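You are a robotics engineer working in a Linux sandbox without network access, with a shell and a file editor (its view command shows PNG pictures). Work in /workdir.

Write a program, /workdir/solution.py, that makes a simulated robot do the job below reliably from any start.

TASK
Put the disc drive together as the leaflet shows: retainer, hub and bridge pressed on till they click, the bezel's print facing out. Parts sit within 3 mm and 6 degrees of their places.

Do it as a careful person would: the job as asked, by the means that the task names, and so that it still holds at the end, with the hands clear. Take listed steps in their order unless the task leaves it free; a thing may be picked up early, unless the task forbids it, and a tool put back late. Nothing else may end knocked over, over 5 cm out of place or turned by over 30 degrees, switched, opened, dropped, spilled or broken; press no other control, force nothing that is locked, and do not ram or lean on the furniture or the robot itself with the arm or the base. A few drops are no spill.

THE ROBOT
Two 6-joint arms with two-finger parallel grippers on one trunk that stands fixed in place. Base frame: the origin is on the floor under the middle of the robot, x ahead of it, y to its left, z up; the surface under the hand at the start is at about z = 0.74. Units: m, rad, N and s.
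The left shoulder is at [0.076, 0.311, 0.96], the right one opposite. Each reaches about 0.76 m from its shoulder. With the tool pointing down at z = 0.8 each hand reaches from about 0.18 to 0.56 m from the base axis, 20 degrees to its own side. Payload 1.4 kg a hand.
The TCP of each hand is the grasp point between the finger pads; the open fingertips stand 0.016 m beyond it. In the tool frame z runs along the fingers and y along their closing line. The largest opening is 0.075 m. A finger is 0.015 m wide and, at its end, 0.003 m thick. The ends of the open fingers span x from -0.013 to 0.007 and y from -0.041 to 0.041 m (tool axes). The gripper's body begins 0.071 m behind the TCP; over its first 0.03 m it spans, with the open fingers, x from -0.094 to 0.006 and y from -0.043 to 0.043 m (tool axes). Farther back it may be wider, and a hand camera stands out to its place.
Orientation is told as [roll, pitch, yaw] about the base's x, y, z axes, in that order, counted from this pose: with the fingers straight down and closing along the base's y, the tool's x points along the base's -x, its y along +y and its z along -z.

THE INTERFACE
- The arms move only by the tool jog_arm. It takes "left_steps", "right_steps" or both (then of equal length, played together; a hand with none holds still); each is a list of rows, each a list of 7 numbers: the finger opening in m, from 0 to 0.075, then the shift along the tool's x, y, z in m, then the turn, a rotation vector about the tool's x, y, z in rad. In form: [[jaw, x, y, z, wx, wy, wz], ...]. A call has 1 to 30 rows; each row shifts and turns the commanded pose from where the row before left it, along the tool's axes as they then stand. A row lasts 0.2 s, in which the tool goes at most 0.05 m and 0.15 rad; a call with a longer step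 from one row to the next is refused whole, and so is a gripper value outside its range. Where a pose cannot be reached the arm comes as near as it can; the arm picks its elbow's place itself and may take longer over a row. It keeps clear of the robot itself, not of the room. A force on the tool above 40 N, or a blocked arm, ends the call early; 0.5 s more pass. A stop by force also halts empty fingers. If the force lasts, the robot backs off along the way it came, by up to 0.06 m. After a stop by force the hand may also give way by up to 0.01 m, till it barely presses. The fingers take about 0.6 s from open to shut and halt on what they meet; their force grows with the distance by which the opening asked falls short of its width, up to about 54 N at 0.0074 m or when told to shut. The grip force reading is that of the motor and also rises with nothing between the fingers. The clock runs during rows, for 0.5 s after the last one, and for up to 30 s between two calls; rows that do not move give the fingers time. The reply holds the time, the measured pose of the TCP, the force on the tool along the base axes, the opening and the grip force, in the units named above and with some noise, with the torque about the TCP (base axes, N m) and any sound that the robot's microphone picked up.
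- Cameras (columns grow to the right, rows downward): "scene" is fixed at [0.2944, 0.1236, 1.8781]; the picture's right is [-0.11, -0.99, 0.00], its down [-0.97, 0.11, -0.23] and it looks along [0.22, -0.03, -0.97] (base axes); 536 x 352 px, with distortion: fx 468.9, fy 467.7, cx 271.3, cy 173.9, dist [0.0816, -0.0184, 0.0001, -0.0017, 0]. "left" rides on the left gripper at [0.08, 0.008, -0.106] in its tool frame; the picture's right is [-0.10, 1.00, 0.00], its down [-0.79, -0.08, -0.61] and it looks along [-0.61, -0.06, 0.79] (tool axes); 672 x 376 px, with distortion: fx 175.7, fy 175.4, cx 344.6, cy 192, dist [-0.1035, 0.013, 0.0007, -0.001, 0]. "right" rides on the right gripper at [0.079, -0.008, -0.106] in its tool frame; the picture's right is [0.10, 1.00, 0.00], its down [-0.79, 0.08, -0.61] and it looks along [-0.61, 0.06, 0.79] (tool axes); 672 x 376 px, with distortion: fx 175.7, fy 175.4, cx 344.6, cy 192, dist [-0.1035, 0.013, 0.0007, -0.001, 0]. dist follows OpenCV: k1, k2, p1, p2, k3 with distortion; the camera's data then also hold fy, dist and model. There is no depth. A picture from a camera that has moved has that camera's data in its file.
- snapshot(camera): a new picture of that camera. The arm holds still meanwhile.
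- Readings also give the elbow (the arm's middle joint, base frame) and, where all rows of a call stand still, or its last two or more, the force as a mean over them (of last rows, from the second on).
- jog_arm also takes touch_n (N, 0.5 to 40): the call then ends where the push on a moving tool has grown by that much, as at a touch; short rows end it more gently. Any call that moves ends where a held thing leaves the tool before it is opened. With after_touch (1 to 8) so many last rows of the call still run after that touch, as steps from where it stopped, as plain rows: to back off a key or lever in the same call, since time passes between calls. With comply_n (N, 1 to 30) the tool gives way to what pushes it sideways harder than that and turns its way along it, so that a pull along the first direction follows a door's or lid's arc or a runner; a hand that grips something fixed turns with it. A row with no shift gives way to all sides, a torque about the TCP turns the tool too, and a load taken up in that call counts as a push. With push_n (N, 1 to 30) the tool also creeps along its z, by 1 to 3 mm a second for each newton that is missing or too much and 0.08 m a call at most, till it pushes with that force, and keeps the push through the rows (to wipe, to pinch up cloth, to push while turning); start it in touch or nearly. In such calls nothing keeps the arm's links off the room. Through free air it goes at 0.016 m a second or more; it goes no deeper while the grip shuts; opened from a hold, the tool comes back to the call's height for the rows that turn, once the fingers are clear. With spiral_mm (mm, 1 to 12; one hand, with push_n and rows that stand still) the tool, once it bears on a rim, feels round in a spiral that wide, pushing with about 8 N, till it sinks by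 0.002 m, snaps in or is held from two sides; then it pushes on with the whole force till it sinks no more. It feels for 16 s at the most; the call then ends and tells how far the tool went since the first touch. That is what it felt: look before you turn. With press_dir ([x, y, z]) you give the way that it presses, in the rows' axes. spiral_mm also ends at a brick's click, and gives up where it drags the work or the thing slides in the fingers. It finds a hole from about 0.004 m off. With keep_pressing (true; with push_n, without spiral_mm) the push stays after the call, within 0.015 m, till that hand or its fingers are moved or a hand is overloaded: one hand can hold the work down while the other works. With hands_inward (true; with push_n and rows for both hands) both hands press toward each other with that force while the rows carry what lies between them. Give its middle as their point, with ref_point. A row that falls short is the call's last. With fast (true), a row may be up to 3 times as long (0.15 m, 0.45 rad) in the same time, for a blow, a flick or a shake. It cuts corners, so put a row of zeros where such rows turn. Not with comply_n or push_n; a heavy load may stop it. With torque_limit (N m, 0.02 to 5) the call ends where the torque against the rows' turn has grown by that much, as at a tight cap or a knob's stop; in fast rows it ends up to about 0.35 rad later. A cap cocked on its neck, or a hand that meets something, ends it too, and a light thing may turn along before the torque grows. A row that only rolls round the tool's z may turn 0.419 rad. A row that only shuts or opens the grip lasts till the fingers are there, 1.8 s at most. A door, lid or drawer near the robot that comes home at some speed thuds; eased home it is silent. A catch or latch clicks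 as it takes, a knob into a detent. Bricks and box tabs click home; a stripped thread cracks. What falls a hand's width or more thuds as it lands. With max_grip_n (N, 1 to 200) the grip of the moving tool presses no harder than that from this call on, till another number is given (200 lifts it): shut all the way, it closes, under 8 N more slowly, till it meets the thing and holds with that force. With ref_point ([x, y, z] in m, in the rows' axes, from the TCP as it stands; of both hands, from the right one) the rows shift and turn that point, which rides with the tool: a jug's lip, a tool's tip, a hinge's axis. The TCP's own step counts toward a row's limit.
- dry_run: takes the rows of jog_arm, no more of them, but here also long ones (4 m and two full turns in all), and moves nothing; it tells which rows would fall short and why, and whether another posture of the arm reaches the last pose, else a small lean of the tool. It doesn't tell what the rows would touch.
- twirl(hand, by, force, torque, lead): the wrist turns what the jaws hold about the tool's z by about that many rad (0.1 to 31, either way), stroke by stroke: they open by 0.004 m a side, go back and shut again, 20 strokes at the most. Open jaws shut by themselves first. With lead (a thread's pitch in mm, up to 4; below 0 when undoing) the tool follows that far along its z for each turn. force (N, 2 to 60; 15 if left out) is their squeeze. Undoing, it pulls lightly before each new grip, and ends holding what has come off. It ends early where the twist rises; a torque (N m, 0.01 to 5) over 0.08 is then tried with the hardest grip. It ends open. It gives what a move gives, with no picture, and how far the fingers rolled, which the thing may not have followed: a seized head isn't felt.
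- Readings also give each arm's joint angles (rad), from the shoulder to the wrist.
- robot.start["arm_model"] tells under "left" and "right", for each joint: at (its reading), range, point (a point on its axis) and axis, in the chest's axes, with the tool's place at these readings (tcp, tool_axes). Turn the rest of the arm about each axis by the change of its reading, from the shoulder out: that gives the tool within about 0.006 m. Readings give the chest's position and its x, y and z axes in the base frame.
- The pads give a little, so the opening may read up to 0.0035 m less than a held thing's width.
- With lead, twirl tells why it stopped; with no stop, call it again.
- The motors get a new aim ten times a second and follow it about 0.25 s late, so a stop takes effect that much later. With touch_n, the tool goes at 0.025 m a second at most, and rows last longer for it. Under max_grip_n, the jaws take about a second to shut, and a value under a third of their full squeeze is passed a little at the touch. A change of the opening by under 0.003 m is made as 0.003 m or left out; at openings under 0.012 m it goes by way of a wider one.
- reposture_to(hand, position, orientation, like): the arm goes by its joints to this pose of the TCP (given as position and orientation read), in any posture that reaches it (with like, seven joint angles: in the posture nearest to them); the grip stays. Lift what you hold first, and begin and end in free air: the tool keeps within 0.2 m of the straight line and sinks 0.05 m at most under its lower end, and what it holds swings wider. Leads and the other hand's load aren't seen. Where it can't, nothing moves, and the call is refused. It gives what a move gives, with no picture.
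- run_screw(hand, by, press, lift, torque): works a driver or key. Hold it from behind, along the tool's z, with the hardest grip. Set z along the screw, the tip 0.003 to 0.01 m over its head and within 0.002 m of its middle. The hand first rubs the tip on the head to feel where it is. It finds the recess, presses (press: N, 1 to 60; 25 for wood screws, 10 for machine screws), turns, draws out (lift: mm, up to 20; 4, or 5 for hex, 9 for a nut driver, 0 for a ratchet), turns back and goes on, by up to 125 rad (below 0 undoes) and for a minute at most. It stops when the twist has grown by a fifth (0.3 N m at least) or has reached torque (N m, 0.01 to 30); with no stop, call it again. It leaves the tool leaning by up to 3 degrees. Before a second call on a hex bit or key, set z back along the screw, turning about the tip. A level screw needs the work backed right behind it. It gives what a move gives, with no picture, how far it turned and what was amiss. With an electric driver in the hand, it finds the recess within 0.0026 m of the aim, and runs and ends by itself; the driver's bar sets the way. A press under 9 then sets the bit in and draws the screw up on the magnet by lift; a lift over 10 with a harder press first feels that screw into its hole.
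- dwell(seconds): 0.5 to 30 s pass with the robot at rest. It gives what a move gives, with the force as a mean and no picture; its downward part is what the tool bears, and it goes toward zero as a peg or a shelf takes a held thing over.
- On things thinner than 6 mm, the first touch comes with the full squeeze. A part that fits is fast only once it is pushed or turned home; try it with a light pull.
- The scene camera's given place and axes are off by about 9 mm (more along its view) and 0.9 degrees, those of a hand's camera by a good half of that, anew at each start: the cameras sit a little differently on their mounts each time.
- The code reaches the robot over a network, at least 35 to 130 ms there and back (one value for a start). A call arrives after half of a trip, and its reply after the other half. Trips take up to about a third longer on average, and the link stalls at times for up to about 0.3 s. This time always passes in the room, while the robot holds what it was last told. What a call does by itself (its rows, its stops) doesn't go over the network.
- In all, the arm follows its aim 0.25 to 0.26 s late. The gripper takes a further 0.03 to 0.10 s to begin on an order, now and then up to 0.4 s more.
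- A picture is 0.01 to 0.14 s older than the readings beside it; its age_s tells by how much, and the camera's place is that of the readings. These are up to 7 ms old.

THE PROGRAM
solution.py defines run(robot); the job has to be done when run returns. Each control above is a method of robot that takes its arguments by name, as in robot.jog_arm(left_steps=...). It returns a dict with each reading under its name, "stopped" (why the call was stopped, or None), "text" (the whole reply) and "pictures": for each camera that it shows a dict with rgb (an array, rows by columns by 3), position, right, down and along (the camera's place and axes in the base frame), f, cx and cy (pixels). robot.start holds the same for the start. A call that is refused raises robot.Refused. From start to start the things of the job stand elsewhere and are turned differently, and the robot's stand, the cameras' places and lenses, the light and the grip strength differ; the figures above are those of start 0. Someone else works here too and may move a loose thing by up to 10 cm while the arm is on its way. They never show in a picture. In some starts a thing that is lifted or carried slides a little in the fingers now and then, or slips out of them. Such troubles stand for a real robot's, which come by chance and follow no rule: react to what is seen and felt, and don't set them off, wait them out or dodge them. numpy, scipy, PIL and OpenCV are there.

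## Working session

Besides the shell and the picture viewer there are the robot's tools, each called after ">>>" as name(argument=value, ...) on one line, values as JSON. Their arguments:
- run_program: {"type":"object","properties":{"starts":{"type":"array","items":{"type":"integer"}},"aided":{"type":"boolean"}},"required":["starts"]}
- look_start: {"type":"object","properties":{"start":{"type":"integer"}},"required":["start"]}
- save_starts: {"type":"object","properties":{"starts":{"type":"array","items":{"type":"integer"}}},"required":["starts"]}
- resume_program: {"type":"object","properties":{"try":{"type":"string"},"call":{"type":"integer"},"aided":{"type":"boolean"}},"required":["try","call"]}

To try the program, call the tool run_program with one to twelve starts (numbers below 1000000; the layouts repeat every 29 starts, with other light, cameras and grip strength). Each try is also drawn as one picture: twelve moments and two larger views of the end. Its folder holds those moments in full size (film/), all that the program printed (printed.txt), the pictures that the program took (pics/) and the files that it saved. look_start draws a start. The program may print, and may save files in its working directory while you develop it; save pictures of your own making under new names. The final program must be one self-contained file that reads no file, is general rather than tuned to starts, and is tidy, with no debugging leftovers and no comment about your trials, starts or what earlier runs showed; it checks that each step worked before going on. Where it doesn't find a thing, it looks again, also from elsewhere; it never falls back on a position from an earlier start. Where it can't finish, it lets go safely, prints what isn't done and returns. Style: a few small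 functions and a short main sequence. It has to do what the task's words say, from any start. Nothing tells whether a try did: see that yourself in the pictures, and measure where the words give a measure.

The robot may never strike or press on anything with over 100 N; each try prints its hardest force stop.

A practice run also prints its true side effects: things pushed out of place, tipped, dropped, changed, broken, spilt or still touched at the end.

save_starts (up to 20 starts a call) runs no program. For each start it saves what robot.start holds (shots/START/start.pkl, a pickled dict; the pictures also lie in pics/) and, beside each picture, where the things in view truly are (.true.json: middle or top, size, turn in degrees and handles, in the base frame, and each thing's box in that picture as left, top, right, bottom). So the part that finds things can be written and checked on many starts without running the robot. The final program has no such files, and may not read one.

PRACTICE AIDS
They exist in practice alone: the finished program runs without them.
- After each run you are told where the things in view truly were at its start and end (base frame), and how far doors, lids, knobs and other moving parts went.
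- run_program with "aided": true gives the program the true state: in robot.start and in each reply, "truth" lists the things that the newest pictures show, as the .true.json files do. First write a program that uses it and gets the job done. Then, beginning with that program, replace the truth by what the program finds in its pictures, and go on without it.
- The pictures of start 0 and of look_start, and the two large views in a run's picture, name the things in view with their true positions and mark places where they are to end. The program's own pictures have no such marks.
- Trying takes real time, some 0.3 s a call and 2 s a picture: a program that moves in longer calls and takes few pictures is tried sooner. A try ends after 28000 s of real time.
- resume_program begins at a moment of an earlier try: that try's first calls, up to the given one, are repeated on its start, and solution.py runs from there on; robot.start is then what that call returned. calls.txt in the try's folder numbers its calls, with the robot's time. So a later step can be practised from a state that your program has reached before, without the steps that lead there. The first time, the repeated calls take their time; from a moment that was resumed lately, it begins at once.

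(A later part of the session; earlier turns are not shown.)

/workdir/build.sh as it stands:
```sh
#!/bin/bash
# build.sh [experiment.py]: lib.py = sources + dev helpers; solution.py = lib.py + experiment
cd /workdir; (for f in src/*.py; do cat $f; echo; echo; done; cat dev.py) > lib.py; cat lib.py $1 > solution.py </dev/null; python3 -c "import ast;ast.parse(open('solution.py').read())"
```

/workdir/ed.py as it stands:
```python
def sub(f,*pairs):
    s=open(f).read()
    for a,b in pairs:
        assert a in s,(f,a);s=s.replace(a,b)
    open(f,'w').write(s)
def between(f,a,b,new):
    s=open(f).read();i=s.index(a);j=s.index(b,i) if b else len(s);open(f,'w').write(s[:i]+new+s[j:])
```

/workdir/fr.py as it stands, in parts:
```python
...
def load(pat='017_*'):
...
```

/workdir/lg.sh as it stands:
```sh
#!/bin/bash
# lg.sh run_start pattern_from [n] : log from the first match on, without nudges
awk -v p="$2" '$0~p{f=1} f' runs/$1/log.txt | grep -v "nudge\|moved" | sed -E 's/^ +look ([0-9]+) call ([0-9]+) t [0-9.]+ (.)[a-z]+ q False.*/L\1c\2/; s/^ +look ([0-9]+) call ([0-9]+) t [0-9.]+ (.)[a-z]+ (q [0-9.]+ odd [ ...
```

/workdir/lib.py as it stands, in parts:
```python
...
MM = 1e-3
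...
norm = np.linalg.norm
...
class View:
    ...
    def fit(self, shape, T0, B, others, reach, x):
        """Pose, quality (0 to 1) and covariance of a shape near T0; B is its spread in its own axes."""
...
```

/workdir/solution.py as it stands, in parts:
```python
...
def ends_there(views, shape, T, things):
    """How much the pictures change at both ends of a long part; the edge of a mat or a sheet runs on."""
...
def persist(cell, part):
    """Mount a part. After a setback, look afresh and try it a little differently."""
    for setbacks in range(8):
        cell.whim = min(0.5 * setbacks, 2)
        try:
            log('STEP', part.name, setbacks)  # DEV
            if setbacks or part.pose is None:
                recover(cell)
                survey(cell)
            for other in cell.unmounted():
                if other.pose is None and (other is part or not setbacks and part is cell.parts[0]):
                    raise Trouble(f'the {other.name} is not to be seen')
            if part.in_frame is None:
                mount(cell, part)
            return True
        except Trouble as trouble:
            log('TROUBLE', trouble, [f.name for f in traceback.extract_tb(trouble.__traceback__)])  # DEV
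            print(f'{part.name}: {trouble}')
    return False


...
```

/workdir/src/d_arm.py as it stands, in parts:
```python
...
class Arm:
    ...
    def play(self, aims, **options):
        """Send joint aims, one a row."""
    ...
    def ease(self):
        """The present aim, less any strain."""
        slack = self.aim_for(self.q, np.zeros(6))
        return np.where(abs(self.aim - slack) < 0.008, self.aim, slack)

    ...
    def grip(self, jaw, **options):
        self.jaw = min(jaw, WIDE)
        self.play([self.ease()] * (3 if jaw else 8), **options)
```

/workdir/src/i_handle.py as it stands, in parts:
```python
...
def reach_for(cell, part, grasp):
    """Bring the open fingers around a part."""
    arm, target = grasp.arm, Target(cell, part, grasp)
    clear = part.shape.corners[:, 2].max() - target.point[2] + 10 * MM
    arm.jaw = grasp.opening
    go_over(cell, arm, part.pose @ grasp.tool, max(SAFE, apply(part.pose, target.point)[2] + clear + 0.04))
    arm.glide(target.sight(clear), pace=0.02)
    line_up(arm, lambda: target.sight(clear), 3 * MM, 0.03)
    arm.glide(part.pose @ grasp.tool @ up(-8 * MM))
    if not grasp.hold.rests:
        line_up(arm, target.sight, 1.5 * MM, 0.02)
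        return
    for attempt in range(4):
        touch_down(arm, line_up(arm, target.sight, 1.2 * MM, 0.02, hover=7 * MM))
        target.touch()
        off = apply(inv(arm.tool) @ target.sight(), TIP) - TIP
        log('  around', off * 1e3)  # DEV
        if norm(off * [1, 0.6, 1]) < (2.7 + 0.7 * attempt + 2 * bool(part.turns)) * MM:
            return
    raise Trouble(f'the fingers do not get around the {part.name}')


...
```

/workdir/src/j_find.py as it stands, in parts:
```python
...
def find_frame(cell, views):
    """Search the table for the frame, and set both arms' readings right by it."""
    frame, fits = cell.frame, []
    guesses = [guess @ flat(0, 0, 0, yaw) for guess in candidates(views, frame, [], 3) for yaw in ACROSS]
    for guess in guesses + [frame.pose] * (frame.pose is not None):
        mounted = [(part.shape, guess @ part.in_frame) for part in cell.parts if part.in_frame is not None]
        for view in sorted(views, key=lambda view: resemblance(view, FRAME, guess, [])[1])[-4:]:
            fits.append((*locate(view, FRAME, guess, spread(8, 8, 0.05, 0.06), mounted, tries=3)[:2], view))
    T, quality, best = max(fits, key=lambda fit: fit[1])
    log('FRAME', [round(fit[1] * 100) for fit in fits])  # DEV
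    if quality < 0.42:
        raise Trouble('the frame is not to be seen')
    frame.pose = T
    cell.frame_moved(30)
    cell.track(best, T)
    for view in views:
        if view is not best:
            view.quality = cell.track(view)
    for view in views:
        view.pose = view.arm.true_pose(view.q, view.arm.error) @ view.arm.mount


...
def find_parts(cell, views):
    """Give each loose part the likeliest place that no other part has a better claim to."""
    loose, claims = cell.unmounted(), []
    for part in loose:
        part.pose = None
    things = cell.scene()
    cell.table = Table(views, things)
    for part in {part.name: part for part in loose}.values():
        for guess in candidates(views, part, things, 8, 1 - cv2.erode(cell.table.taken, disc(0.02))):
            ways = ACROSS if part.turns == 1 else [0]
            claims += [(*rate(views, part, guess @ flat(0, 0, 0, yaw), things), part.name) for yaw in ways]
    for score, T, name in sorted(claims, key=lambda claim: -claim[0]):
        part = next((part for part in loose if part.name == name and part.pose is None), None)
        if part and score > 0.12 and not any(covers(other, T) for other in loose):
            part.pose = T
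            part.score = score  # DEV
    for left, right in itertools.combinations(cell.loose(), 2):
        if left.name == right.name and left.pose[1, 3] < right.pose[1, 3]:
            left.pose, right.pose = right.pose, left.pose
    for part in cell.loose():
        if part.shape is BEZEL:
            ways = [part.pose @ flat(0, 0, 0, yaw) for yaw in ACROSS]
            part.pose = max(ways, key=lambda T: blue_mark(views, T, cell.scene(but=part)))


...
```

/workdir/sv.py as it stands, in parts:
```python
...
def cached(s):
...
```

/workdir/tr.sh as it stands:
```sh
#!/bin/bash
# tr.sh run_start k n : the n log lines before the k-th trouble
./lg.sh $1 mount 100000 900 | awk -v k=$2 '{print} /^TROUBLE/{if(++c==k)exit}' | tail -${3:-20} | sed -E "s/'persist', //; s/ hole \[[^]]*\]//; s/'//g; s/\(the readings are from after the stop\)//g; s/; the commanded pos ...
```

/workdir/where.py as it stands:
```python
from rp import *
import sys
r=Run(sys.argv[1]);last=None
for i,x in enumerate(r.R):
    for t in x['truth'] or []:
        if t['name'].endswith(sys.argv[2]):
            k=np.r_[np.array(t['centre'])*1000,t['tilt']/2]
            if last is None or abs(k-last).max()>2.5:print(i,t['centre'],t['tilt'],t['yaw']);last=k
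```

```bash
cd /workdir; ./tr.sh 018_start120 2 42 210; echo; ./tr.sh 018_start120 3 14 210; echo; ./lg.sh 018_start120 "STEP deck 2" 60 | grep "PART\|SHIFT\|gripped\|around\|touched\|hold"; for s in 117 121 122 124 125 127 128 130; do echo $s; awk '/STEP deck/{f=1} /STEP hub/{f=0} f' runs/018_start$s/log.txt | grep "PART\|SHIFT\|gripped\|around\|TROUBLE" | cut -c1-130; done
```

```text
L213c794 spot deck 0.539 [ 2.4 4.9 -3.1 1.9 1.8 -3.8] z 4.296 tilt 0
 line_up 1 height -2.939 off [-13.0 1.1 -9.2 5.1 38.2 -1.6]
L214c797 spot deck 0.5 [ 1.7 4.8 -3.4 1.6 3.6 1.2] z 4.825 tilt 0
 line_up 2 height 6.461 off [ 1.6 -0.0 0.2 -0.5 -6.3 3.3]
L215c800 spot deck 0.545 [ 1.4 4.3 -4. 0.1 2.8 2.0] z 5.096 tilt 0
 line_up 3 height 6.513 off [ 1.0 0.1 0.1 1.1 -4.0 -1.5]
 sink 12.513 short 2.814 [ 1. 21. -2. 2. 0. -2.]
 sink 8.0 short 7.041 [-1. 2. 0. 0. 0. 0.]
 touched -4.482 z 0.567 r 0.494 [0.7 0.3 0.6]
L216c805 spot deck 0.543 [-0.1 -0.0 -0.9 -0.5 5.8 -1.0] z 0.664 tilt 0
 around [-6.0 -0.5 2.4]
L217c806 spot deck 0.516 [ 0.1 0.3 -0.6 -0.8 5.5 -0.6 ] z 0.414 tilt 0
 line_up 0 height 9.008 off [ 10.5 -0.1 8.5 0.4 -27.3 -1.2 ]
L218c809 spot deck 0.5 [ 0.9 1.2 0.6 2.1 3.1 -0.8] z 0.2 tilt 0
 line_up 1 height 15.0 off [ 10.5 0.1 9.6 1.9 -25.8 -1.0]
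L219c812 spot deck 0.555 [0.3 0.9 0.0 2.5 3.4 0.1] z 0.901 tilt 0
 line_up 2 height 7.765 off [ 0.8 -0.1 0.1 -0.7 -3.3 -2.1 ]
 sink 13.765 short 6.357 [ 0. 15. 0. 2. 0. 0.]
 touched 0.051 z 1.219 r 0.5 [0.7 0.3 0.6]
L220c815 spot deck 0.556 [-0.1 -0.1 -0.9 -0.1 5.0 -0.0] z 1.217 tilt 0
 around [-0.4 -0.1 0.6]
 gripped 22.9 24 at [-21.6 7.5 28.6]
 PUT 1.092 [0.3 0.3 ]
L221c822 hold 0.445 [ 0.2 0.5 -0.6 -5.4 2.1 7.8] err [-1.1 -0.9 -0.8] true-seat [-288.9 -82.2 60. ] tilt 1
 sink 12.567 short 6.6 [-1. 28. -2. 2. 2. 0.]
PART deck 0.4 left 0.05
L222c833 spot deck 0.511 [ 2.1 -0.9 -1.2 -0.9 -5.6 -0.5] z 0.0 tilt 0
L223c836 spot deck 0.398 [-0.5 -0.0 -0.6 1.3 -6.9 1.4] z 0.084 tilt 0
 line_up 0 height 0.543 off [ 0.8 -0.2 -0.1 -2.2 -3.2 -3.0]
L224c839 spot deck 0.403 [ 0.3 0.2 -0.3 6.3 5.4 -2.1] z -0.251 tilt 0
 line_up 0 height 6.597 off [ 7.4 0.4 -1.3 1.8 -29.0 -0.1]
L225c842 spot deck 0.406 [ 0.8 0.1 -0.0 3.6 -1.7 -0.2] z -0.117 tilt 0
 line_up 1 height 6.933 off [ 1.6 0.2 -0.2 1.1 -6.3 -0.4 ]
L226c845 spot deck 0.404 [ 0.4 -0.3 -0.4 1.9 -0.8 -3.1] z 0.155 tilt 0
 line_up 2 height 6.936 off [-0.7 0.3 0.1 1.3 2.7 -1.5]
 sink 12.936 short 6.284 [-2. 32. -4. 7. 0. 0.]
 touched 0.082 z 0.3 r 0.243 [1.3 0.4 2.0]
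L227c848 spot deck 0.393 [-0.6 0.1 -0.9 5.9 4.2 3.6] z 0.3 tilt 0
 around [ 0.9 -0.1 0.1]
 gripped 27.4 30 at [ 0.3 -17.7 18.5]
 !! 857.9 stopped in row 5 (left hand): the held thing left the tool [stopped in row 5 (left hand): the held thing left the tool]
TROUBLE stopped in row 5 (left hand): the held thing left the tool [mount, seat_part, go_over, rise, glide, follow, play]

L238c895 spot deck 0.516 [-0.3 0.4 -1.0 -1.8 -6.9 4.9] z 0.0 tilt 0
L239c898 spot deck 0.4 [-0.6 -0.0 -0.5 2.0 -4.8 -0.9] z -0.046 tilt 0
 line_up 0 height -0.4 off [-0.3 0.2 0.0 2.0 1.3 2.2]
L240c901 spot deck 0.4 [-0.1 -0.1 0.1 4.6 3.5 -5.0] z -0.409 tilt 0
 line_up 0 height 6.612 off [ 7.6 0.5 -1.3 0.9 -30.0 -6.7]
L241c904 spot deck 0.406 [ 0.2 0.1 -0.0 4.0 1.1 2.7 ] z -0.324 tilt 0
 line_up 1 height 6.744 off [ 0.8 -0.0 -0.1 0.1 -3.2 0.9]
 sink 12.744 short 6.495 [ 2. 30. -4. 7. 0. 0.]
 touched 0.544 z 0.267 r 0.246 [1.3 0.4 1.9]
L242c907 spot deck 0.409 [-0.3 -0.6 -0.8 7.0 1.4 0.2 ] z 0.265 tilt 0
 around [-0.1 0.2 0.1]
 gripped 27.4 30 at [ -0.7 -17.7 18.5]
 !! 948.3 stopped in row 6 (left hand): the held thing left the tool [stopped in row 6 (left hand): the held thing left the tool]
TROUBLE stopped in row 6 (left hand): the held thing left the tool [mount, seat_part, go_over, rise, glide, follow, play]

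PART deck 0.494 left 0.05
 touched 0.9 z 0.843 r 0.246 [1.3 0.4 1.9]
 around [ 0.8 -0.0 0.1 ]
 gripped 27.4 30 at [ 0.2 -17.7 18.5 ]
L258c973 q 0.571 odd 2 hold 0.3 [-0.5 -2.5 -0.5 3.9 6.7 -2. ] hole [0. 0.] err [-1.6 1.4 -0.5] true-seat [ 2.4 -4.8 62. ] tilt 1
L259c976 q 0.526 odd 2 hold 0.388 [-0.4 -2.5 -0.6 1.2 1.3 -2.5] hole [0. 0.] err [-1. 0.5 -0.9] true-seat [ 3.2 -0.8 14. ] tilt 1
L260c979 q 0.518 odd 2 hold 0.387 [-0.4 -2.5 -0.5 1.9 2.1 -1.9] hole [0. 0.] err [-1. 0.4 -0.9] true-seat [ 3.1 1.2 14. ] tilt 1
L261c982 q 0.517 odd 1 hold 0.401 [-0.4 -2.5 -0.5 3.2 2.7 -1.8] hole [0. 0.] err [-0.2 -0.9 -0.9] true-seat [0.2 0.1 4. ] tilt 1
L262c983 q 0.523 odd 0 hold 0.403 [-0.4 -2.5 -0.5 2.8 2.6 -1.9 ] hole [0. 0.] err [-0.3 -0.8 -1.1] true-seat [0.2 0.1 4. ] tilt 1
L263c988 q 0.523 odd 0 hold 0.4 [-0.4 -2.5 -0.5 2.3 2.3 -2.1] hole [0. 0.] err [-0.3 -0.8 -1.1] true-seat [0.2 0.1 2. ] tilt 1
L264c989 q 0.524 odd 0 hold 0.407 [-0.4 -2.5 -0.5 2.6 1.7 -2.1] hole [0. 0.] err [-0.3 -0.8 -1. ] true-seat [0.2 0.1 2. ] tilt 1
PART hub 1.4 left 0.2
 touched 1.512 z 0.999 r 0.515 [1.8 0.4 1.9]
 around [1.5 0.5 0.5]
 gripped 26.3 28 at [ 3.3 0. 16.7]
L274c1025 q 0.6 odd 7 hold 0.207 [-1.6 -0.0 -0. -0. -0. 0. ] hole [0. 0.] err [-0.1 0.4 -2. ] true-seat [ 1.8 -2.9 49.5] tilt 1
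L275c1028 q 0.629 odd 3 hold 0.241 [-1.8 0.0 -0. -0. -0. -0. ] hole [0. 0.] err [ 0.4 0.2 -1.5] true-seat [ 0.6 1. 16.5] tilt 1
L276c1031 q 0.621 odd 3 hold 0.243 [-1.7 0.0 -0. -0. -0. 0. ] hole [0. 0.] err [-0.3 -0.3 -1.5] true-seat [ 3.5 4.2 16.5] tilt 1
L277c1034 q 0.624 odd 1 hold 0.239 [-1.6 -0.0 -0. -0. -0. 0. ] hole [0. 0.] err [ 0.7 -0.3 -1.6] true-seat [ 1.5 3.1 16.5] tilt 1
L278c1037 q 0.625 odd 1 hold 0.254 [-1.8 0.0 -0. -0. -0. 0. ] hole [0. 0.] err [-0. -0.5 -1.6] true-seat [-0.3 -0. 4.5] tilt 1
117
SHIFT deck left (0, 17.7, 2.6) tilt 0.4 lean 0.0 cost 0.627 1.381 elbow 1.224 [0.58 0.27]
  around [ 3.63  0.78 -1.06]
  gripped 27.3 30 at [ 9.63 17.7  16.9 ]
PART deck 0.531 left 0.05
  around [-0.02 -1.9   0.31]
  gripped 27.3 30 at [ -0.58 -17.7   18.71]
121
SHIFT deck left (0, -29, 2.6) tilt 0.6 lean 0.0 cost 1.408 0.82 elbow 1.25 [0.6  0.37]
  around [-0.51  0.22  0.96]
  gripped 22.7 24 at [30.24  7.51  2.32]
PART deck 0.498 left 0.05
  around [-0.51  0.24  0.47]
  gripped 27.2 30 at [ -1.03 -17.7   18.87]
122
SHIFT deck left (0, 17.7, 2.6) tilt 0.7 lean 0.0 cost 1.573 0.988 elbow 0.968 [0.68 0.31]
  around [ 4.44  0.82 -3.63]
  around [-0.85 -0.02  1.38]
  gripped 27.5 30 at [  6.83 -17.7   18.25]
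PART deck 0.386 left 0.0
  around [-0.52 -0.91  0.27]
  gripped 27.5 30 at [ -2.04 -17.7   18.36]
124
PART deck 0.306 left 0.0
  around [ 0.72 -0.7   0.45]
  gripped 27.4 30 at [ -0.82 -17.7   18.54]
125
SHIFT deck left (0, -29, 2.6) tilt 0.65 lean 0.0 cost 1.588 0.664 elbow 1.37 [0.63 0.36]
  around [ 6.77  0.73 -3.72]
  around [-3.62  0.02  3.3 ]
  gripped 22.7 24 at [10.   28.01 15.82]
TROUBLE stopped in row 9 (left hand): the held thing left the tool; the commanded pose is now the measured one ['persist', 'mount'
SHIFT deck left (0, -29, 2.6) tilt 0.6 lean 0.0 cost 1.614 0.567 elbow 1.205 [0.64 0.34]
  around [ 2.38  0.31 -0.94]
  gripped 22.7 24 at [ 9.97 29.   16.16]
PART deck 0.596 left 0.05
  around [2.28 0.35 0.13]
  gripped 27.3 30 at [  1.73 -17.7   18.52]
127
SHIFT deck left (0, -29, 2.6) tilt 0.0 lean 0.0 cost 1.114 0.759 elbow 1.024 [0.58 0.28]
  around [ 4.65 -2.17  0.24]
  around [-0.21 -1.55  0.35]
  gripped 22.9 24 at [18.74 20.51 18.82]
PART deck 0.31 left 0.0
  around [2.04 0.23 0.05]
  gripped 27.4 30 at [  0.55 -17.7   18.15]
128
SHIFT deck left (0, 17.7, 2.6) tilt 0.8 lean 0.0 cost 1.448 0.632 elbow 1.12 [0.67 0.18]
  around [ 2.36  1.47 -0.92]
  gripped 27.6 30 at [10.12 17.7  15.71]
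PART deck 0.407 right 0.0
  around [ 1.73 -1.83  0.23]
  gripped 27.3 30 at [ 0.23 17.7  18.33]
130
SHIFT deck left (0, -29, 2.6) tilt 0.8 lean 0.0 cost 1.76 0.774 elbow 1.186 [0.66 0.18]
  around [ 2.46  0.86 -1.75]
  gripped 22.8 24 at [29.42 -7.51 -5.57]
PART deck 0.637 left 0.0
  around [-1.02  0.62  0.33]
  gripped 27.4 30 at [ -2.55 -17.7   18.42]
```

```bash
cd /workdir; python3 - <<'E'
import pickle,numpy as np
np.set_printoptions(precision=3,suppress=True,linewidth=200)
P=pickle.load(open('runs/018_start120/plays.pkl','rb'))
for p in P:
    if p[5] in (221,222,228,243,257,258,259):print(p[5],p[0],len(p[1]),p[2],p[3],round(p[4]*1e3,1))
E
python3 where.py 018_start120 deck | tail -22; grep -n "left the tool" -B3 -A2 runs/018_start120/calls.txt | cut -c1-220; cat fr.py
```

```text
221 left 8 [0.037 1.005 1.216 0.625 1.614 0.112] [-3.1  0.3 -0.6] 22.9
221 left 10 [0.038 0.899 1.122 0.838 1.616 0.112] [-3.1  0.7 -0.7] 22.9
221 left 13 [0.188 0.091 2.33  0.707 1.899 1.349] [-1.8  0.9 -0.6] 22.9
222 left 9 [0.195 0.309 2.431 0.394 1.904 1.353] [-0.2  1.7 -1.6] 22.9
222 left 5 [0.194 0.337 2.429 0.396 1.906 1.353] [-6.2  1.1 12.5] 22.9
222 left 3 [0.195 0.337 2.428 0.419 1.911 1.349] [-1.2  0.9  1.8] 38.5
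222 left 10 [0.194 0.089 2.323 0.761 1.911 1.349] [-1.3  0.3 -0.1] 38.9
222 left 15 [-0.04   0.227  2.185  0.737  1.557 -0.171] [-3.4  0.2 -1.3] 45.9
228 left 8 [-0.042  0.454  2.264  0.436  1.555 -0.173] [ 0.7 -0.8  0. ] 27.4
228 left 11 [-0.04   0.312  2.215  0.625  1.555 -0.171] [ 0.3 -0.5 -0.3] 0.0
228 left 3 [-0.042  0.312  2.215  0.625  1.555 -0.171] [ 1.2 -0.3  0.4] 15.9
228 left 7 [-0.038  0.209  2.154  0.782  1.555 -0.171] [-1.7  1.3  0.5] 15.9
228 left 10 [-0.04   0.089  1.974  1.075  1.555 -0.171] [-1.3 -1.   0. ] 15.9
228 left 11 [0.644 0.534 1.381 1.269 1.562 0.133] [-1.8  2.3 -1.4] 15.9
243 left 8 [-0.033  0.463  2.248  0.445  1.555 -0.169] [-1.9  0.3  0.4] 27.4
243 left 11 [-0.035  0.295  2.194  0.667  1.555 -0.169] [ 0.2  0.3 -0.1] 0.0
243 left 3 [-0.035  0.295  2.194  0.667  1.555 -0.169] [0.1 0.5 0.8] 15.9
243 left 8 [-0.037  0.199  2.124  0.831  1.555 -0.169] [ 0.9 -0.4 -0.1] 15.9
243 left 10 [-0.033  0.098  1.958  1.094  1.555 -0.168] [-0.7 -0.3 -0.5] 15.9
243 left 11 [0.665 0.51  1.414 1.243 1.562 0.037] [-0.7 -0.4 -0.8] 15.9
257 left 5 [-0.037  0.463  2.25   0.447  1.555 -0.168] [-4.8  0.2 10.5] 45.9
258 left 8 [-0.035  0.464  2.246  0.45   1.557 -0.168] [3.3 0.5 0.5] 27.4
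258 left 10 [-0.035  0.251  2.155  0.754  1.557 -0.168] [ 1.1  0.5 -1.5] 27.4
258 left 16 [ 0.775  0.915  1.068  1.185  1.527 -0.873] [-2.1  1.8 -1.8] 27.4
259 left 7 [ 0.773  0.979  1.141  1.04   1.525 -0.878] [ 1.3 -1.3 -0.9] 27.4
0 [0.589, 0.294, 0.752] 0 -69.0
221 [0.308, 0.295, 0.826] 1 -6.0
222 [0.303, 0.296, 0.751] 0 -7.0
228 [0.307, 0.296, 0.751] 0 -6.0
258 [0.37, 0.0, 0.828] 1 -93.0
259 [0.374, -0.001, 0.78] 1 -94.0
261 [0.374, 0.002, 0.77] 1 -93.0
265 [0.374, 0.002, 0.767] 1 -93.0
from rp import *
S=pickle.load(open('shots/5/start.pkl','rb'));A={s:Arm(None,s,S) for s in('left','right')}
def load(pat='017_*'):
    D=[]
    for f in sorted(glob.glob(f'runs/{pat}/plays.pkl')):
        P=pickle.load(open(f,'rb'));prev={}
        for side,aims,q,F,w,n in P:
            q0=prev.get(side);prev[side]=q
            if q0 is None or len(aims)<4 or abs(aims[-2]-aims[-4]).max()>1e-9 or abs(aims[-1]-aims[-2]).max()<1e-9:continue
            a=A[side];s=np.sign(np.round(aims[-2]-aims[-1],6));ok=(s*(q-q0)>[.004,.006,.008,.002,.002,.003])
            if len(aims)>5:ok&=s*(aims[-4]-aims[-5])>0.001
            tip=apply(a.forward(q),TIP)
            D.append(dict(run=f[5:-10]+side[0],q=q,q0=q0,s=s,ok=ok,res=aims[-2]-q,J=a.jacobian(q),tip=tip,n=len(aims),w=w,look=n,T=a.forward(q)))
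    return D
```

```bash
cd /workdir; grep -n "TROUBLE" runs/018_start1*/log.txt | cut -c1-230; grep -n '!!' runs/018_start117/log.txt | cut -c1-300; python3 - <<'E'
import pickle,numpy as np,glob
np.set_printoptions(precision=3,suppress=True,linewidth=200)
for f in sorted(glob.glob('runs/018_*/plays.pkl')):
  P=pickle.load(open(f,'rb'))
  print(f,[(p[5],int(np.linalg.norm(p[3]))) for p in P if np.linalg.norm(p[3])>27])
E
```

```text
runs/018_start117/log.txt:64:TROUBLE stopped in row 2 (right hand): the force on the tool passed its limit at 40 N (the readings are from after the stop); the commanded pose is now the measured one ['persist', 'mount', 'shift', 'p
runs/018_start117/log.txt:1223:TROUBLE the hub is not where it was ['persist', 'mount', 'take', 'reach_for', 'line_up', '<lambda>', 'sight']
runs/018_start120/log.txt:255:TROUBLE the blue damper is not where it was ['persist', 'mount', 'shift', 'take', 'reach_for', 'line_up', '<lambda>', 'sight']
runs/018_start120/log.txt:925:TROUBLE stopped in row 5 (left hand): the held thing left the tool; the commanded pose is now the measured one ['persist', 'mount', 'seat_part', 'go_over', 'rise', 'glide', 'follow', 'play']
runs/018_start120/log.txt:976:TROUBLE stopped in row 6 (left hand): the held thing left the tool; the commanded pose is now the measured one ['persist', 'mount', 'seat_part', 'go_over', 'rise', 'glide', 'follow', 'play']
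runs/018_start125/log.txt:932:TROUBLE stopped in row 9 (left hand): the held thing left the tool; the commanded pose is now the measured one ['persist', 'mount', 'shift', 'put_down', 'go_over', 'rise', 'glide', 'follow', 'play']
runs/018_start127/log.txt:180:TROUBLE the blue damper is not where it was ['persist', 'mount', 'take', 'reach_for', 'line_up', '<lambda>', 'sight']
runs/018_start136/log.txt:1051:TROUBLE the bezel slipped out ['persist', 'mount', 'shift', 'put_down', 'check_hold']
runs/018_start136/log.txt:1081:TROUBLE the frame is not where it was ['persist', 'mount', 'shift', 'take', 'reach_for', 'sight']
runs/018_start136/log.txt:1116:TROUBLE the frame is not where it was ['persist', 'mount', 'shift', 'take', 'reach_for', 'line_up', '<lambda>', 'sight']
runs/018_start136/log.txt:1150:TROUBLE the bezel is not where it was ['persist', 'mount', 'shift', 'take', 'reach_for', 'line_up', '<lambda>', 'sight']
63:  !! 94.0 stopped in row 2 (right hand): the force on the tool passed its limit at 40 N (the readings are from after the stop); the commanded pose is now the measured one ['stopped in row 2 (right hand): the force on the tool passed its limit at 40 N (the readings are from after the stop); the co
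1105:  !! 840.9 None ['heard: snap']
1305:  !! 1046.9 None ['heard: snap']
1428:  !! 1146.2 None ['heard: snap']
runs/018_start117/plays.pkl []
runs/018_start120/plays.pkl []
runs/018_start121/plays.pkl []
runs/018_start122/plays.pkl []
runs/018_start124/plays.pkl []
runs/018_start125/plays.pkl []
runs/018_start127/plays.pkl []
runs/018_start128/plays.pkl []
runs/018_start130/plays.pkl []
runs/018_start136/plays.pkl []
```

```bash
cd /workdir; sed -n 50,66p runs/018_start117/log.txt | cut -c1-200; grep -n SHIFT runs/018_start117/log.txt | head -2;  python3 - <<'E'
import pickle,numpy as np,glob
np.set_printoptions(precision=3,suppress=True,linewidth=200)
P=pickle.load(open('runs/018_start117/plays.pkl','rb'))
for p in P[17:26]:print(p[5],p[0],len(p[1]),p[1][-1],p[2],p[3],round(p[4]*1e3,1))
for f in sorted(glob.glob('runs/018_*/plays.pkl')):
  P=pickle.load(open(f,'rb'))
  print(f,[(p[5],int(np.linalg.norm(p[3]))) for p in P if np.linalg.norm(p[3])>20])
E
```

```text
  sink 12.829 short 6.312 [ 0. 14.  0. -3.  0. -2.]
  touched 0.127 z 0.021 r 0.492 [0.87 1.15 2.07]
    look 17 call 54 t 79.0 right q False odd 0 slack [ 0. -0. -0.  0. -0. -0.]
  spot orange damper 0.395 [-0.96  0.84  1.06 -1.15  0.73  0.  ] z 0.021 tilt 0
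  around [ 0.68 -0.92  0.11]
  gripped 13.0 14 at [-0.82 -0.   15.61]
  PUT 0.162 [ 0.3  -0.14]
   moved 8 [   0.   -110.27 -116.36  226.7     0.      0.  ] left [-2.    1.73 -1.36  1.7   0.    2.  ] [ 0.58 -0.81 -0.47]
   moved 15 [ -159.29  -568.94   962.61  -383.7      3.82 -1857.32] left [ 1.7   3.06 -8.39  5.3  -5.18 -2.32] [0.56 1.88 0.87]
    look 18 call 61 t 88.6 right q False odd 0 slack [ 0. -0. -0.  0. -0. -0.]
  hold 0.178 [-1.38  1.72 -0.   -0.    0.   -0.  ] hole [0. 0.] err [-0.2 -4.   0.5] true-seat [ 164.2 -233.9   73.5] tilt 2
   moved 6 [   0.    184.91   65.14 -250.1   -10.52    0.  ] left [ 0.    3.91 -2.86 -0.1  -1.52 -2.  ] [ 0.28  0.4  -0.67]
  sink 14.661 short 6.863 [-1. 31. -2.  0.  2. -2.]
  !! 94.0 stopped in row 2 (right hand): the force on the tool passed its limit at 40 N (the readings are from after the stop); the commanded pose is now the measured one ['stopped in row 2 (right han
TROUBLE stopped in row 2 (right hand): the force on the tool passed its limit at 40 N (the readings are from after the stop); the commanded pose is now the measured one ['persist', 'mount', 'shift', '
STEP blue damper 1
   moved 8 [   0.   -199.74  -86.25  285.98    0.      0.  ] left [ 1.   -3.74  0.76  4.98  0.    0.  ] [-1.01 -0.3   1.15]
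30:SHIFT orange damper right (0, 0, 0) tilt 0.0 lean 0.0 cost 0.566 0.162 elbow 1.15 [0.39 0.06]
92:SHIFT clamp right (0, 0, 9) tilt 0.0 lean 0.0 cost 0.232 0.077 elbow 1.243 [ 0.41 -0.06]
17 right 5 [0.712 1.093 1.14  0.983 1.535 1.838] [0.714 1.059 1.133 0.995 1.538 1.834] [-0.3 -1.1  5.1] 29.5
18 right 8 [0.712 1.05  1.14  0.983 1.535 1.838] [0.712 1.058 1.134 0.99  1.536 1.836] [4.3 4.7 0. ] 13.0
18 right 11 [0.712 0.938 1.022 1.21  1.535 1.838] [0.714 0.946 1.019 1.215 1.536 1.834] [-4.1 -4.2 -1.1] 13.0
18 right 18 [ 0.552  0.373  1.984  0.826  1.54  -0.022] [ 0.553  0.374  1.99   0.826  1.545 -0.021] [ 1.4  0.7 -0.5] 13.0
19 right 9 [ 0.552  0.555  2.056  0.572  1.534 -0.022] [ 0.553  0.555  2.058  0.576  1.536 -0.019] [ 2.   1.1 -1.3] 13.0
19 right 5 [ 0.552  0.63   2.056  0.565  1.534 -0.022] [ 0.552  0.586  2.056  0.576  1.538 -0.021] [-3.3 -1.6  8.3] 13.0
19 right 3 [ 0.552  0.583  2.056  0.565  1.534 -0.022] [ 0.552  0.59   2.056  0.578  1.536 -0.021] [-0.7 -0.1  1.5] 28.8
19 right 3 [ 0.552  0.59   2.056  0.578  1.536 -0.021] [ 0.553  0.59   2.056  0.578  1.536 -0.021] [ 0.2  0.1 -0.1] 28.8
19 right 11 [ 0.552  0.388  1.969  0.86   1.536 -0.021] [ 0.552  0.394  1.969  0.859  1.536 -0.021] [ 0.   0.9 -1.1] 28.8
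runs/018_start117/plays.pkl [(357, 25)]
runs/018_start120/plays.pkl [(302, 24)]
runs/018_start121/plays.pkl []
runs/018_start122/plays.pkl [(259, 24)]
runs/018_start124/plays.pkl [(225, 24)]
runs/018_start125/plays.pkl []
runs/018_start127/plays.pkl [(201, 20), (265, 25)]
runs/018_start128/plays.pkl [(286, 23)]
runs/018_start130/plays.pkl [(207, 23)]
runs/018_start136/plays.pkl [(228, 24)]
```

```bash
cd /workdir; grep -h -A1 "^FRAME" runs/018_start1*/log.txt | grep -v "^--" | cut -c1-120; grep -h "^DONE" runs/018_start1*/log.txt | awk '{n=$2; if($3=="damper"||$3=="gear"){q=$4;s=$5}else{q=$3;s=$4}; a[n]=a[n]" "int(q*100)"/"int(s*100)} END{for(k in a)print k,a[k]}'
```

```text
FRAME [37, 42, 35, 30, 52, 57, 61, 48, 16, 17, 19, 20, 21, 20, 21, 25, 13, 11, 19, 20, 16, 14, 11, 17]
SURVEY [0.52, 0.48, 0.57, 0.67, 0.54, 0.58, 0.0, 0.63, 0.66, 0.6] fra 0.00 0.564,0.025,-97; blu 0.32 0.422,0.289,-0; blu
FRAME [34, 45, 35, 30, 60, 57, 60, 49, 17, 15, 11, 13, 19, 13, 15, 12, 17, 13, 20, 19, 16, 18, 21, 22, 60, 57, 60, 49]
SURVEY [0.52, 0.49, 0.57, 0.0, 0.53, 0.63, 0.6, 0.63, 0.65, 0.61] fra 0.00 0.565,0.024,-97; blu 0.33 0.424,0.288,0; blu 
FRAME [37, 38, 36, 34, 60, 61, 58, 55, 10, 14, 10, 19, 10, 11, 8, 16, 16, 10, 20, 17, 11, 17, 19, 17, 60, 61, 58, 55]
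SURVEY [0.55, 0.0, 0.0, 0.0, 0.62, 0.58, 0.55, 0.6, 0.0, 0.61] fra 0.00 0.342,0.004,-89; hub 0.40 0.314,0.281,-0; bri 0.
FRAME [32, 32, 39, 40, 33, 66, 53, 70, 15, 18, 15, 21, 14, 26, 14, 25, 25, 18, 17, 23, 23, 19, 14, 25]
SURVEY [0.57, 0.0, 0.53, 0.66, 0.61, 0.64, 0.67, 0.69, 0.76, 0.68] fra 0.00 0.551,0.136,-89; blu 0.30 0.392,0.406,0; blu
FRAME [38, 36, 37, 37, 67, 64, 62, 65, 20, 19, 23, 24, 17, 18, 20, 21, 25, 23, 31, 30, 21, 21, 26, 25, 67, 64, 62, 65]
SURVEY [0.62, 0.62, 0.64, 0.0, 0.67, 0.65, 0.64, 0.0, 0.0, 0.69] fra 0.00 0.343,0.004,-90; blu 0.34 0.690,0.247,-0; ora 
FRAME [36, 42, 36, 37, 63, 63, 63, 62, 19, 19, 22, 20, 17, 21, 19, 21, 25, 24, 24, 28, 21, 24, 24, 24, 65, 63, 63, 62]
SURVEY [0.63, 0.0, 0.63, 0.0, 0.66, 0.64, 0.0, 0.0, 0.0, 0.68] fra 0.00 0.342,0.007,-93; dec 0.27 0.308,0.299,-6; hub 0.
FRAME [35, 38, 52, 39, 65, 63, 65, 63, 26, 24, 22, 21, 28, 27, 22, 18, 23, 24, 15, 25, 23, 8, 21, 10, 63, 65, 65, 63]
SURVEY [0.63, 0.66, 0.64, 0.0, 0.66, 0.0, 0.61, 0.63, 0.0, 0.67] fra 0.00 0.342,0.007,-93; dec 0.32 0.307,0.299,-6; hub 
FRAME [46, 38, 31, 40, 58, 60, 68, 74, 16, 29, 22, 23, 17, 20, 20, 23, 16, 23, 15, 15, 14, 23, 15, 21]
SURVEY [0.63, 0.0, 0.6, 0.68, 0.63, 0.57, 0.58, 0.63, 0.67, 0.58] fra 0.00 0.556,0.149,-94; blu 0.33 0.419,0.436,0; blu 
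FRAME [34, 25, 45, 34, 67, 61, 60, 66, 15, 14, 18, 15, 17, 15, 28, 15, 21, 17, 13, 22, 24, 17, 16, 23]
SURVEY [0.61, 0.66, 0.61, 0.0, 0.61, 0.61, 0.6, 0.65, 0.7, 0.61] fra 0.00 0.554,0.098,-91; blu 0.37 0.466,0.303,0; blu 0
FRAME [34, 45, 35, 35, 69, 61, 64, 49, 16, 14, 10, 13, 19, 12, 16, 13, 16, 20, 18, 20, 15, 18, 19, 17]
SURVEY [0.56, 0.49, 0.61, 0.0, 0.61, 0.64, 0.64, 0.7, 0.73, 0.69] fra 0.00 0.571,0.032,-100; blu 0.36 0.504,0.251,-0; bl
FRAME [44, 49, 40, 30, 63, 65, 57, 58, 19, 16, 21, 20, 15, 17, 18, 19, 11, 15, 8, 11, 9, 19, 7, 9]
SURVEY [0.54, 0.58, 0.63, 0.0, 0.58, 0.49, 0.57, 0.55, 0.66, 0.55] fra 0.00 0.570,0.030,-81; blu 0.34 0.437,0.254,-0; bl
FRAME [36, 40, 38, 34, 60, 63, 62, 56, 20, 23, 23, 22, 35, 20, 22, 20, 10, 16, 20, 14, 11, 14, 19, 14, 59, 63, 62, 56]
SURVEY [0.62, 0.67, 0.0, 0.0, 0.66, 0.56, 0.52, 0.59, 0.0, 0.6] fra 0.00 0.342,0.004,-88; dec 0.35 0.640,0.341,14; hub 0
FRAME [33, 44, 36, 33, 64, 57, 63, 56, 13, 16, 24, 20, 14, 14, 26, 20, 28, 16, 16, 19, 32, 16, 17, 16]
SURVEY [0.52, 0.56, 0.57, 0.0, 0.57, 0.64, 0.63, 0.68, 0.71, 0.68] fra 0.00 0.549,0.092,-90; blu 0.33 0.283,0.242,0; blu
FRAME [39, 36, 38, 37, 67, 62, 67, 63, 26, 20, 24, 25, 31, 17, 21, 21, 15, 15, 13, 13, 14, 12, 14, 13, 67, 62, 67, 63]
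SURVEY [0.63, 0.73, 0.62, 0.0, 0.66, 0.67, 0.59, 0.0, 0.0, 0.69] fra 0.00 0.340,0.007,-90; blu 0.28 0.228,0.255,0; blu 0
FRAME [50, 39, 47, 37, 63, 67, 65, 57, 34, 26, 25, 24, 29, 23, 17, 21, 19, 19, 18, 17, 17, 19, 28, 19]
SURVEY [0.64, 0.65, 0.62, 0.71, 0.64, 0.59, 0.57, 0.63, 0.0, 0.59] fra 0.00 0.584,-0.063,-91; blu 0.36 0.485,0.204,-0; b
FRAME [39, 44, 38, 40, 62, 22, 64, 59, 10, 18, 25, 18, 13, 19, 24, 18, 13, 17, 24, 18, 17, 15, 26, 20]
SURVEY [0.52, 0.59, 0.58, 0.62, 0.56, 0.57, 0.0, 0.63, 0.66, 0.61] fra 0.00 0.626,0.001,-90; blu 0.32 0.503,0.281,-0; bl
FRAME [46, 45, 46, 33, 59, 67, 60, 57, 20, 17, 27, 19, 22, 28, 21, 31, 24, 23, 30, 17, 25, 28, 22, 32]
SURVEY [0.65, 0.0, 0.64, 0.75, 0.67, 0.52, 0.57, 0.59, 0.61, 0.58] fra 0.00 0.614,-0.095,-90; blu 0.36 0.538,0.116,0; bl
FRAME [9, 16, 30, 17, 9, 27, 20, 24, 29, 19, 30, 23, 44, 21, 37, 30, 32, 36, 13, 15, 28, 18, 12, 12, 4, 3, 9, 6]
SURVEY [0.0, 0.0, 0.0, 0.0, 0.0, 0.0, 0.0, 0.0, 0.0, 0.0] fra 0.00 0.238,-0.082,-5; bez 0.27 0.513,0.108,83;
FRAME [17, 30, 16, 19, 49, 21, 17, 26, 18, 31, 20, 24, 17, 24, 17, 21, 26, 17, 30, 23, 36, 16, 37, 33, 39, 18, 38, 30]
SURVEY [0.0, 0.0, 0.0, 0.0, 0.0, 0.0, 0.0, 0.0, 0.0, 0.0] fra 0.00 0.251,0.116,173; bez 0.26 0.494,-0.055,82;
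FRAME [29, 17, 29, 19, 26, 19, 19, 26, 36, 16, 27, 24, 54, 14, 38, 28, 16, 15, 14, 4, 15, 21, 16, 8, 26, 19, 15, 22]
SURVEY [0.0, 0.0, 0.0, 0.0, 0.0, 0.0, 0.0, 0.0, 0.0, 0.0] fra 0.00 0.228,-0.076,-6; bez 0.27 0.331,0.137,83;
orange  56/28 61/27 64/28 64/30 67/33 59/31 65/27 61/26 63/24 65/32 63/29 58/24 62/29 66/26 65/27 65/30 57/28 64/32 63/35 62/27
bezel  58/51 52/56 57/65 67/48 57/57 48/48 51/48 53/55 57/56
grey  58/54 64/62 63/63 60/56 59/48 56/72 57/62 63/55 59/71 58/69
yellow  62/38 60/40 58/39 63/39 62/38 56/39 70/33 66/41 66/36 65/40
white  67/64 62/55 67/63 60/58 66/67 63/57 61/51 70/66 57/58 69/65
hub  65/44 64/44 67/48 67/48 68/49 67/45 66/41 66/52 64/46 68/54
retainer  53/40 67/41 64/33 68/29 64/30 60/36 58/36 64/31 60/30 67/40
deck  50/55 56/53 58/54 70/53 60/55 57/58 55/56 59/44 66/54 64/42
bridge  62/54 61/64 61/55 71/56 60/55 59/63 57/49 59/68 59/52 62/55
clamp  57/65 59/73 65/74 58/67 64/74 54/67 59/70 61/73 59/66 61/58
blue  60/23 66/20 67/25 69/28 61/32 62/30 68/28 71/28 66/20 68/28 63/24 67/23 64/30 68/27 71/28 70/24 65/22 62/29 70/25 68/25
```

```bash
cd /workdir; python3 - <<'E'
from ed import *
sub('src/d_arm.py',('''        self.play([self.ease()] * (3 if jaw else 8), **options)
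''','''        for _ in range(2):
            with contextlib.suppress(Trouble):
                return self.play([self.ease()] * (3 if jaw else 8), **options)
'''))
sub('src/i_handle.py',('2 * bool(part.turns)) * MM','2 * (len(grasp.hold.yaws) == 2)) * MM'))
sub('src/j_find.py',('''    T, quality, best = max(fits, key=lambda fit: fit[1])
''','''    *_, (_, second, _), (T, _, best) = sorted(fits, key=lambda fit: fit[1])
'''),('if quality < 0.42:','if second < 0.45:'),('things, 8, 1 -','things, 12 if part.turns else 8, 1 -'))
E
./build.sh; ls runs/018_start117 runs/018_start117/film; cat runs/018_start117/*.txt | head -5 | cut -c1-200; export OMP_NUM_THREADS=1; (python3 an3.py x 136 111 85 > v/an0.txt 2>&1 &) ; timeout 570 python3 an3.py x 75 83 81 > v/an1.txt 2>&1; sleep 5; cat v/an0.txt v/an1.txt
```

```text
runs/018_start117:
calls.txt
film
film.png
log.txt
pics
plays.pkl
printed.txt
rec.pkl
solution.py

runs/018_start117/film:
00_0s.png
01_36s.png
02_99s.png
03_168s.png
04_237s.png
05_328s.png
06_406s.png
07_561s.png
08_770s.png
09_955s.png
10_1122s.png
11_1272s.png
1 2.0 s dry_run
2 4.0 s jog_arm
3 4.2 s dry_run
4 6.3 s jog_arm
5 6.4 s snapshot
136 20 14 57 fra 0:3,0 blu 35:2 blu 35:1 ora 36:2 ora 31:2 whi 64:3 yel 42:3 gre 60:3 ret 44:3 dec 42:4,1 hub 38:1 bri 69:3,-180 cla 68:2 bez 25:3,1
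    [46, 67, 30, 22, 31, 35] 9 0.85 | 0.0 | 
111 24 15 55 fra 0:2,0 blu 33:1 blu 32:2 ora 33:3 ora 33:1 whi 57:1 yel 28:1 gre 49:2 ret 51:2 dec 35:3,1 hub 34:3 bri 57:3,-180 cla 68:5 bezel MISSING
    [43, 63, 17, 24, 16, 15] 9 
85 27 14 52 fra 0:4,-1 blu 31:3 blu 29:3 ora 34:3 ora 29:3 whi 63:2 yel 30:2 gre 63:1 ret 45:3 dec 42:5,-0 hub 31:5 bri 61:1,-180 cla 59:2 bez 20:1,-0
    [48, 68, 38, 29, 19, 18] 9 2.04 | 0.0 | 
75 17 13 59 fra 0:3,0 blu 36:2 blu 35:2 ora 36:2 ora 34:1 whi 58:1 yel 46:2 gre 64:1 ret 49:3 dec 46:3,-0 hub 43:2 bri 60:2,-180 cla 66:0 bez 25:1,1
    [48, 65, 15, 19, 30, 25] 9 0.0 | -1.1 | 
83 25 15 53 fra 0:3,-0 blu 31:2 blu 31:2 ora 34:4 ora 29:2 whi 60:2 yel 33:1 gre 41:0 ret 48:2 dec 46:4,0 hub 44:2 bri 59:3,179 cla 63:3 bez 21:2,-2
    [48, 67, 34, 43, 24, 33] 9 1.82 | 0.0 | 
81 23 15 53 fra 0:3,-0 blu 30:4 blu 28:3 ora 29:1 ora 23:4 whi 56:3 yel 31:3 gre 60:3 ret 39:3 dec 39:5,-0 hub 30:6 bri 62:3,179 cla 60:3 bez 19:3,-0
    [41, 63, 23, 26, 42, 41] 9 0.28 | -0.05 | 
```

```bash
cd /workdir
./build.sh && sed -i 's/for setbacks in range(8)/for setbacks in range(5)/' solution.py
```

```text
(no output)
```

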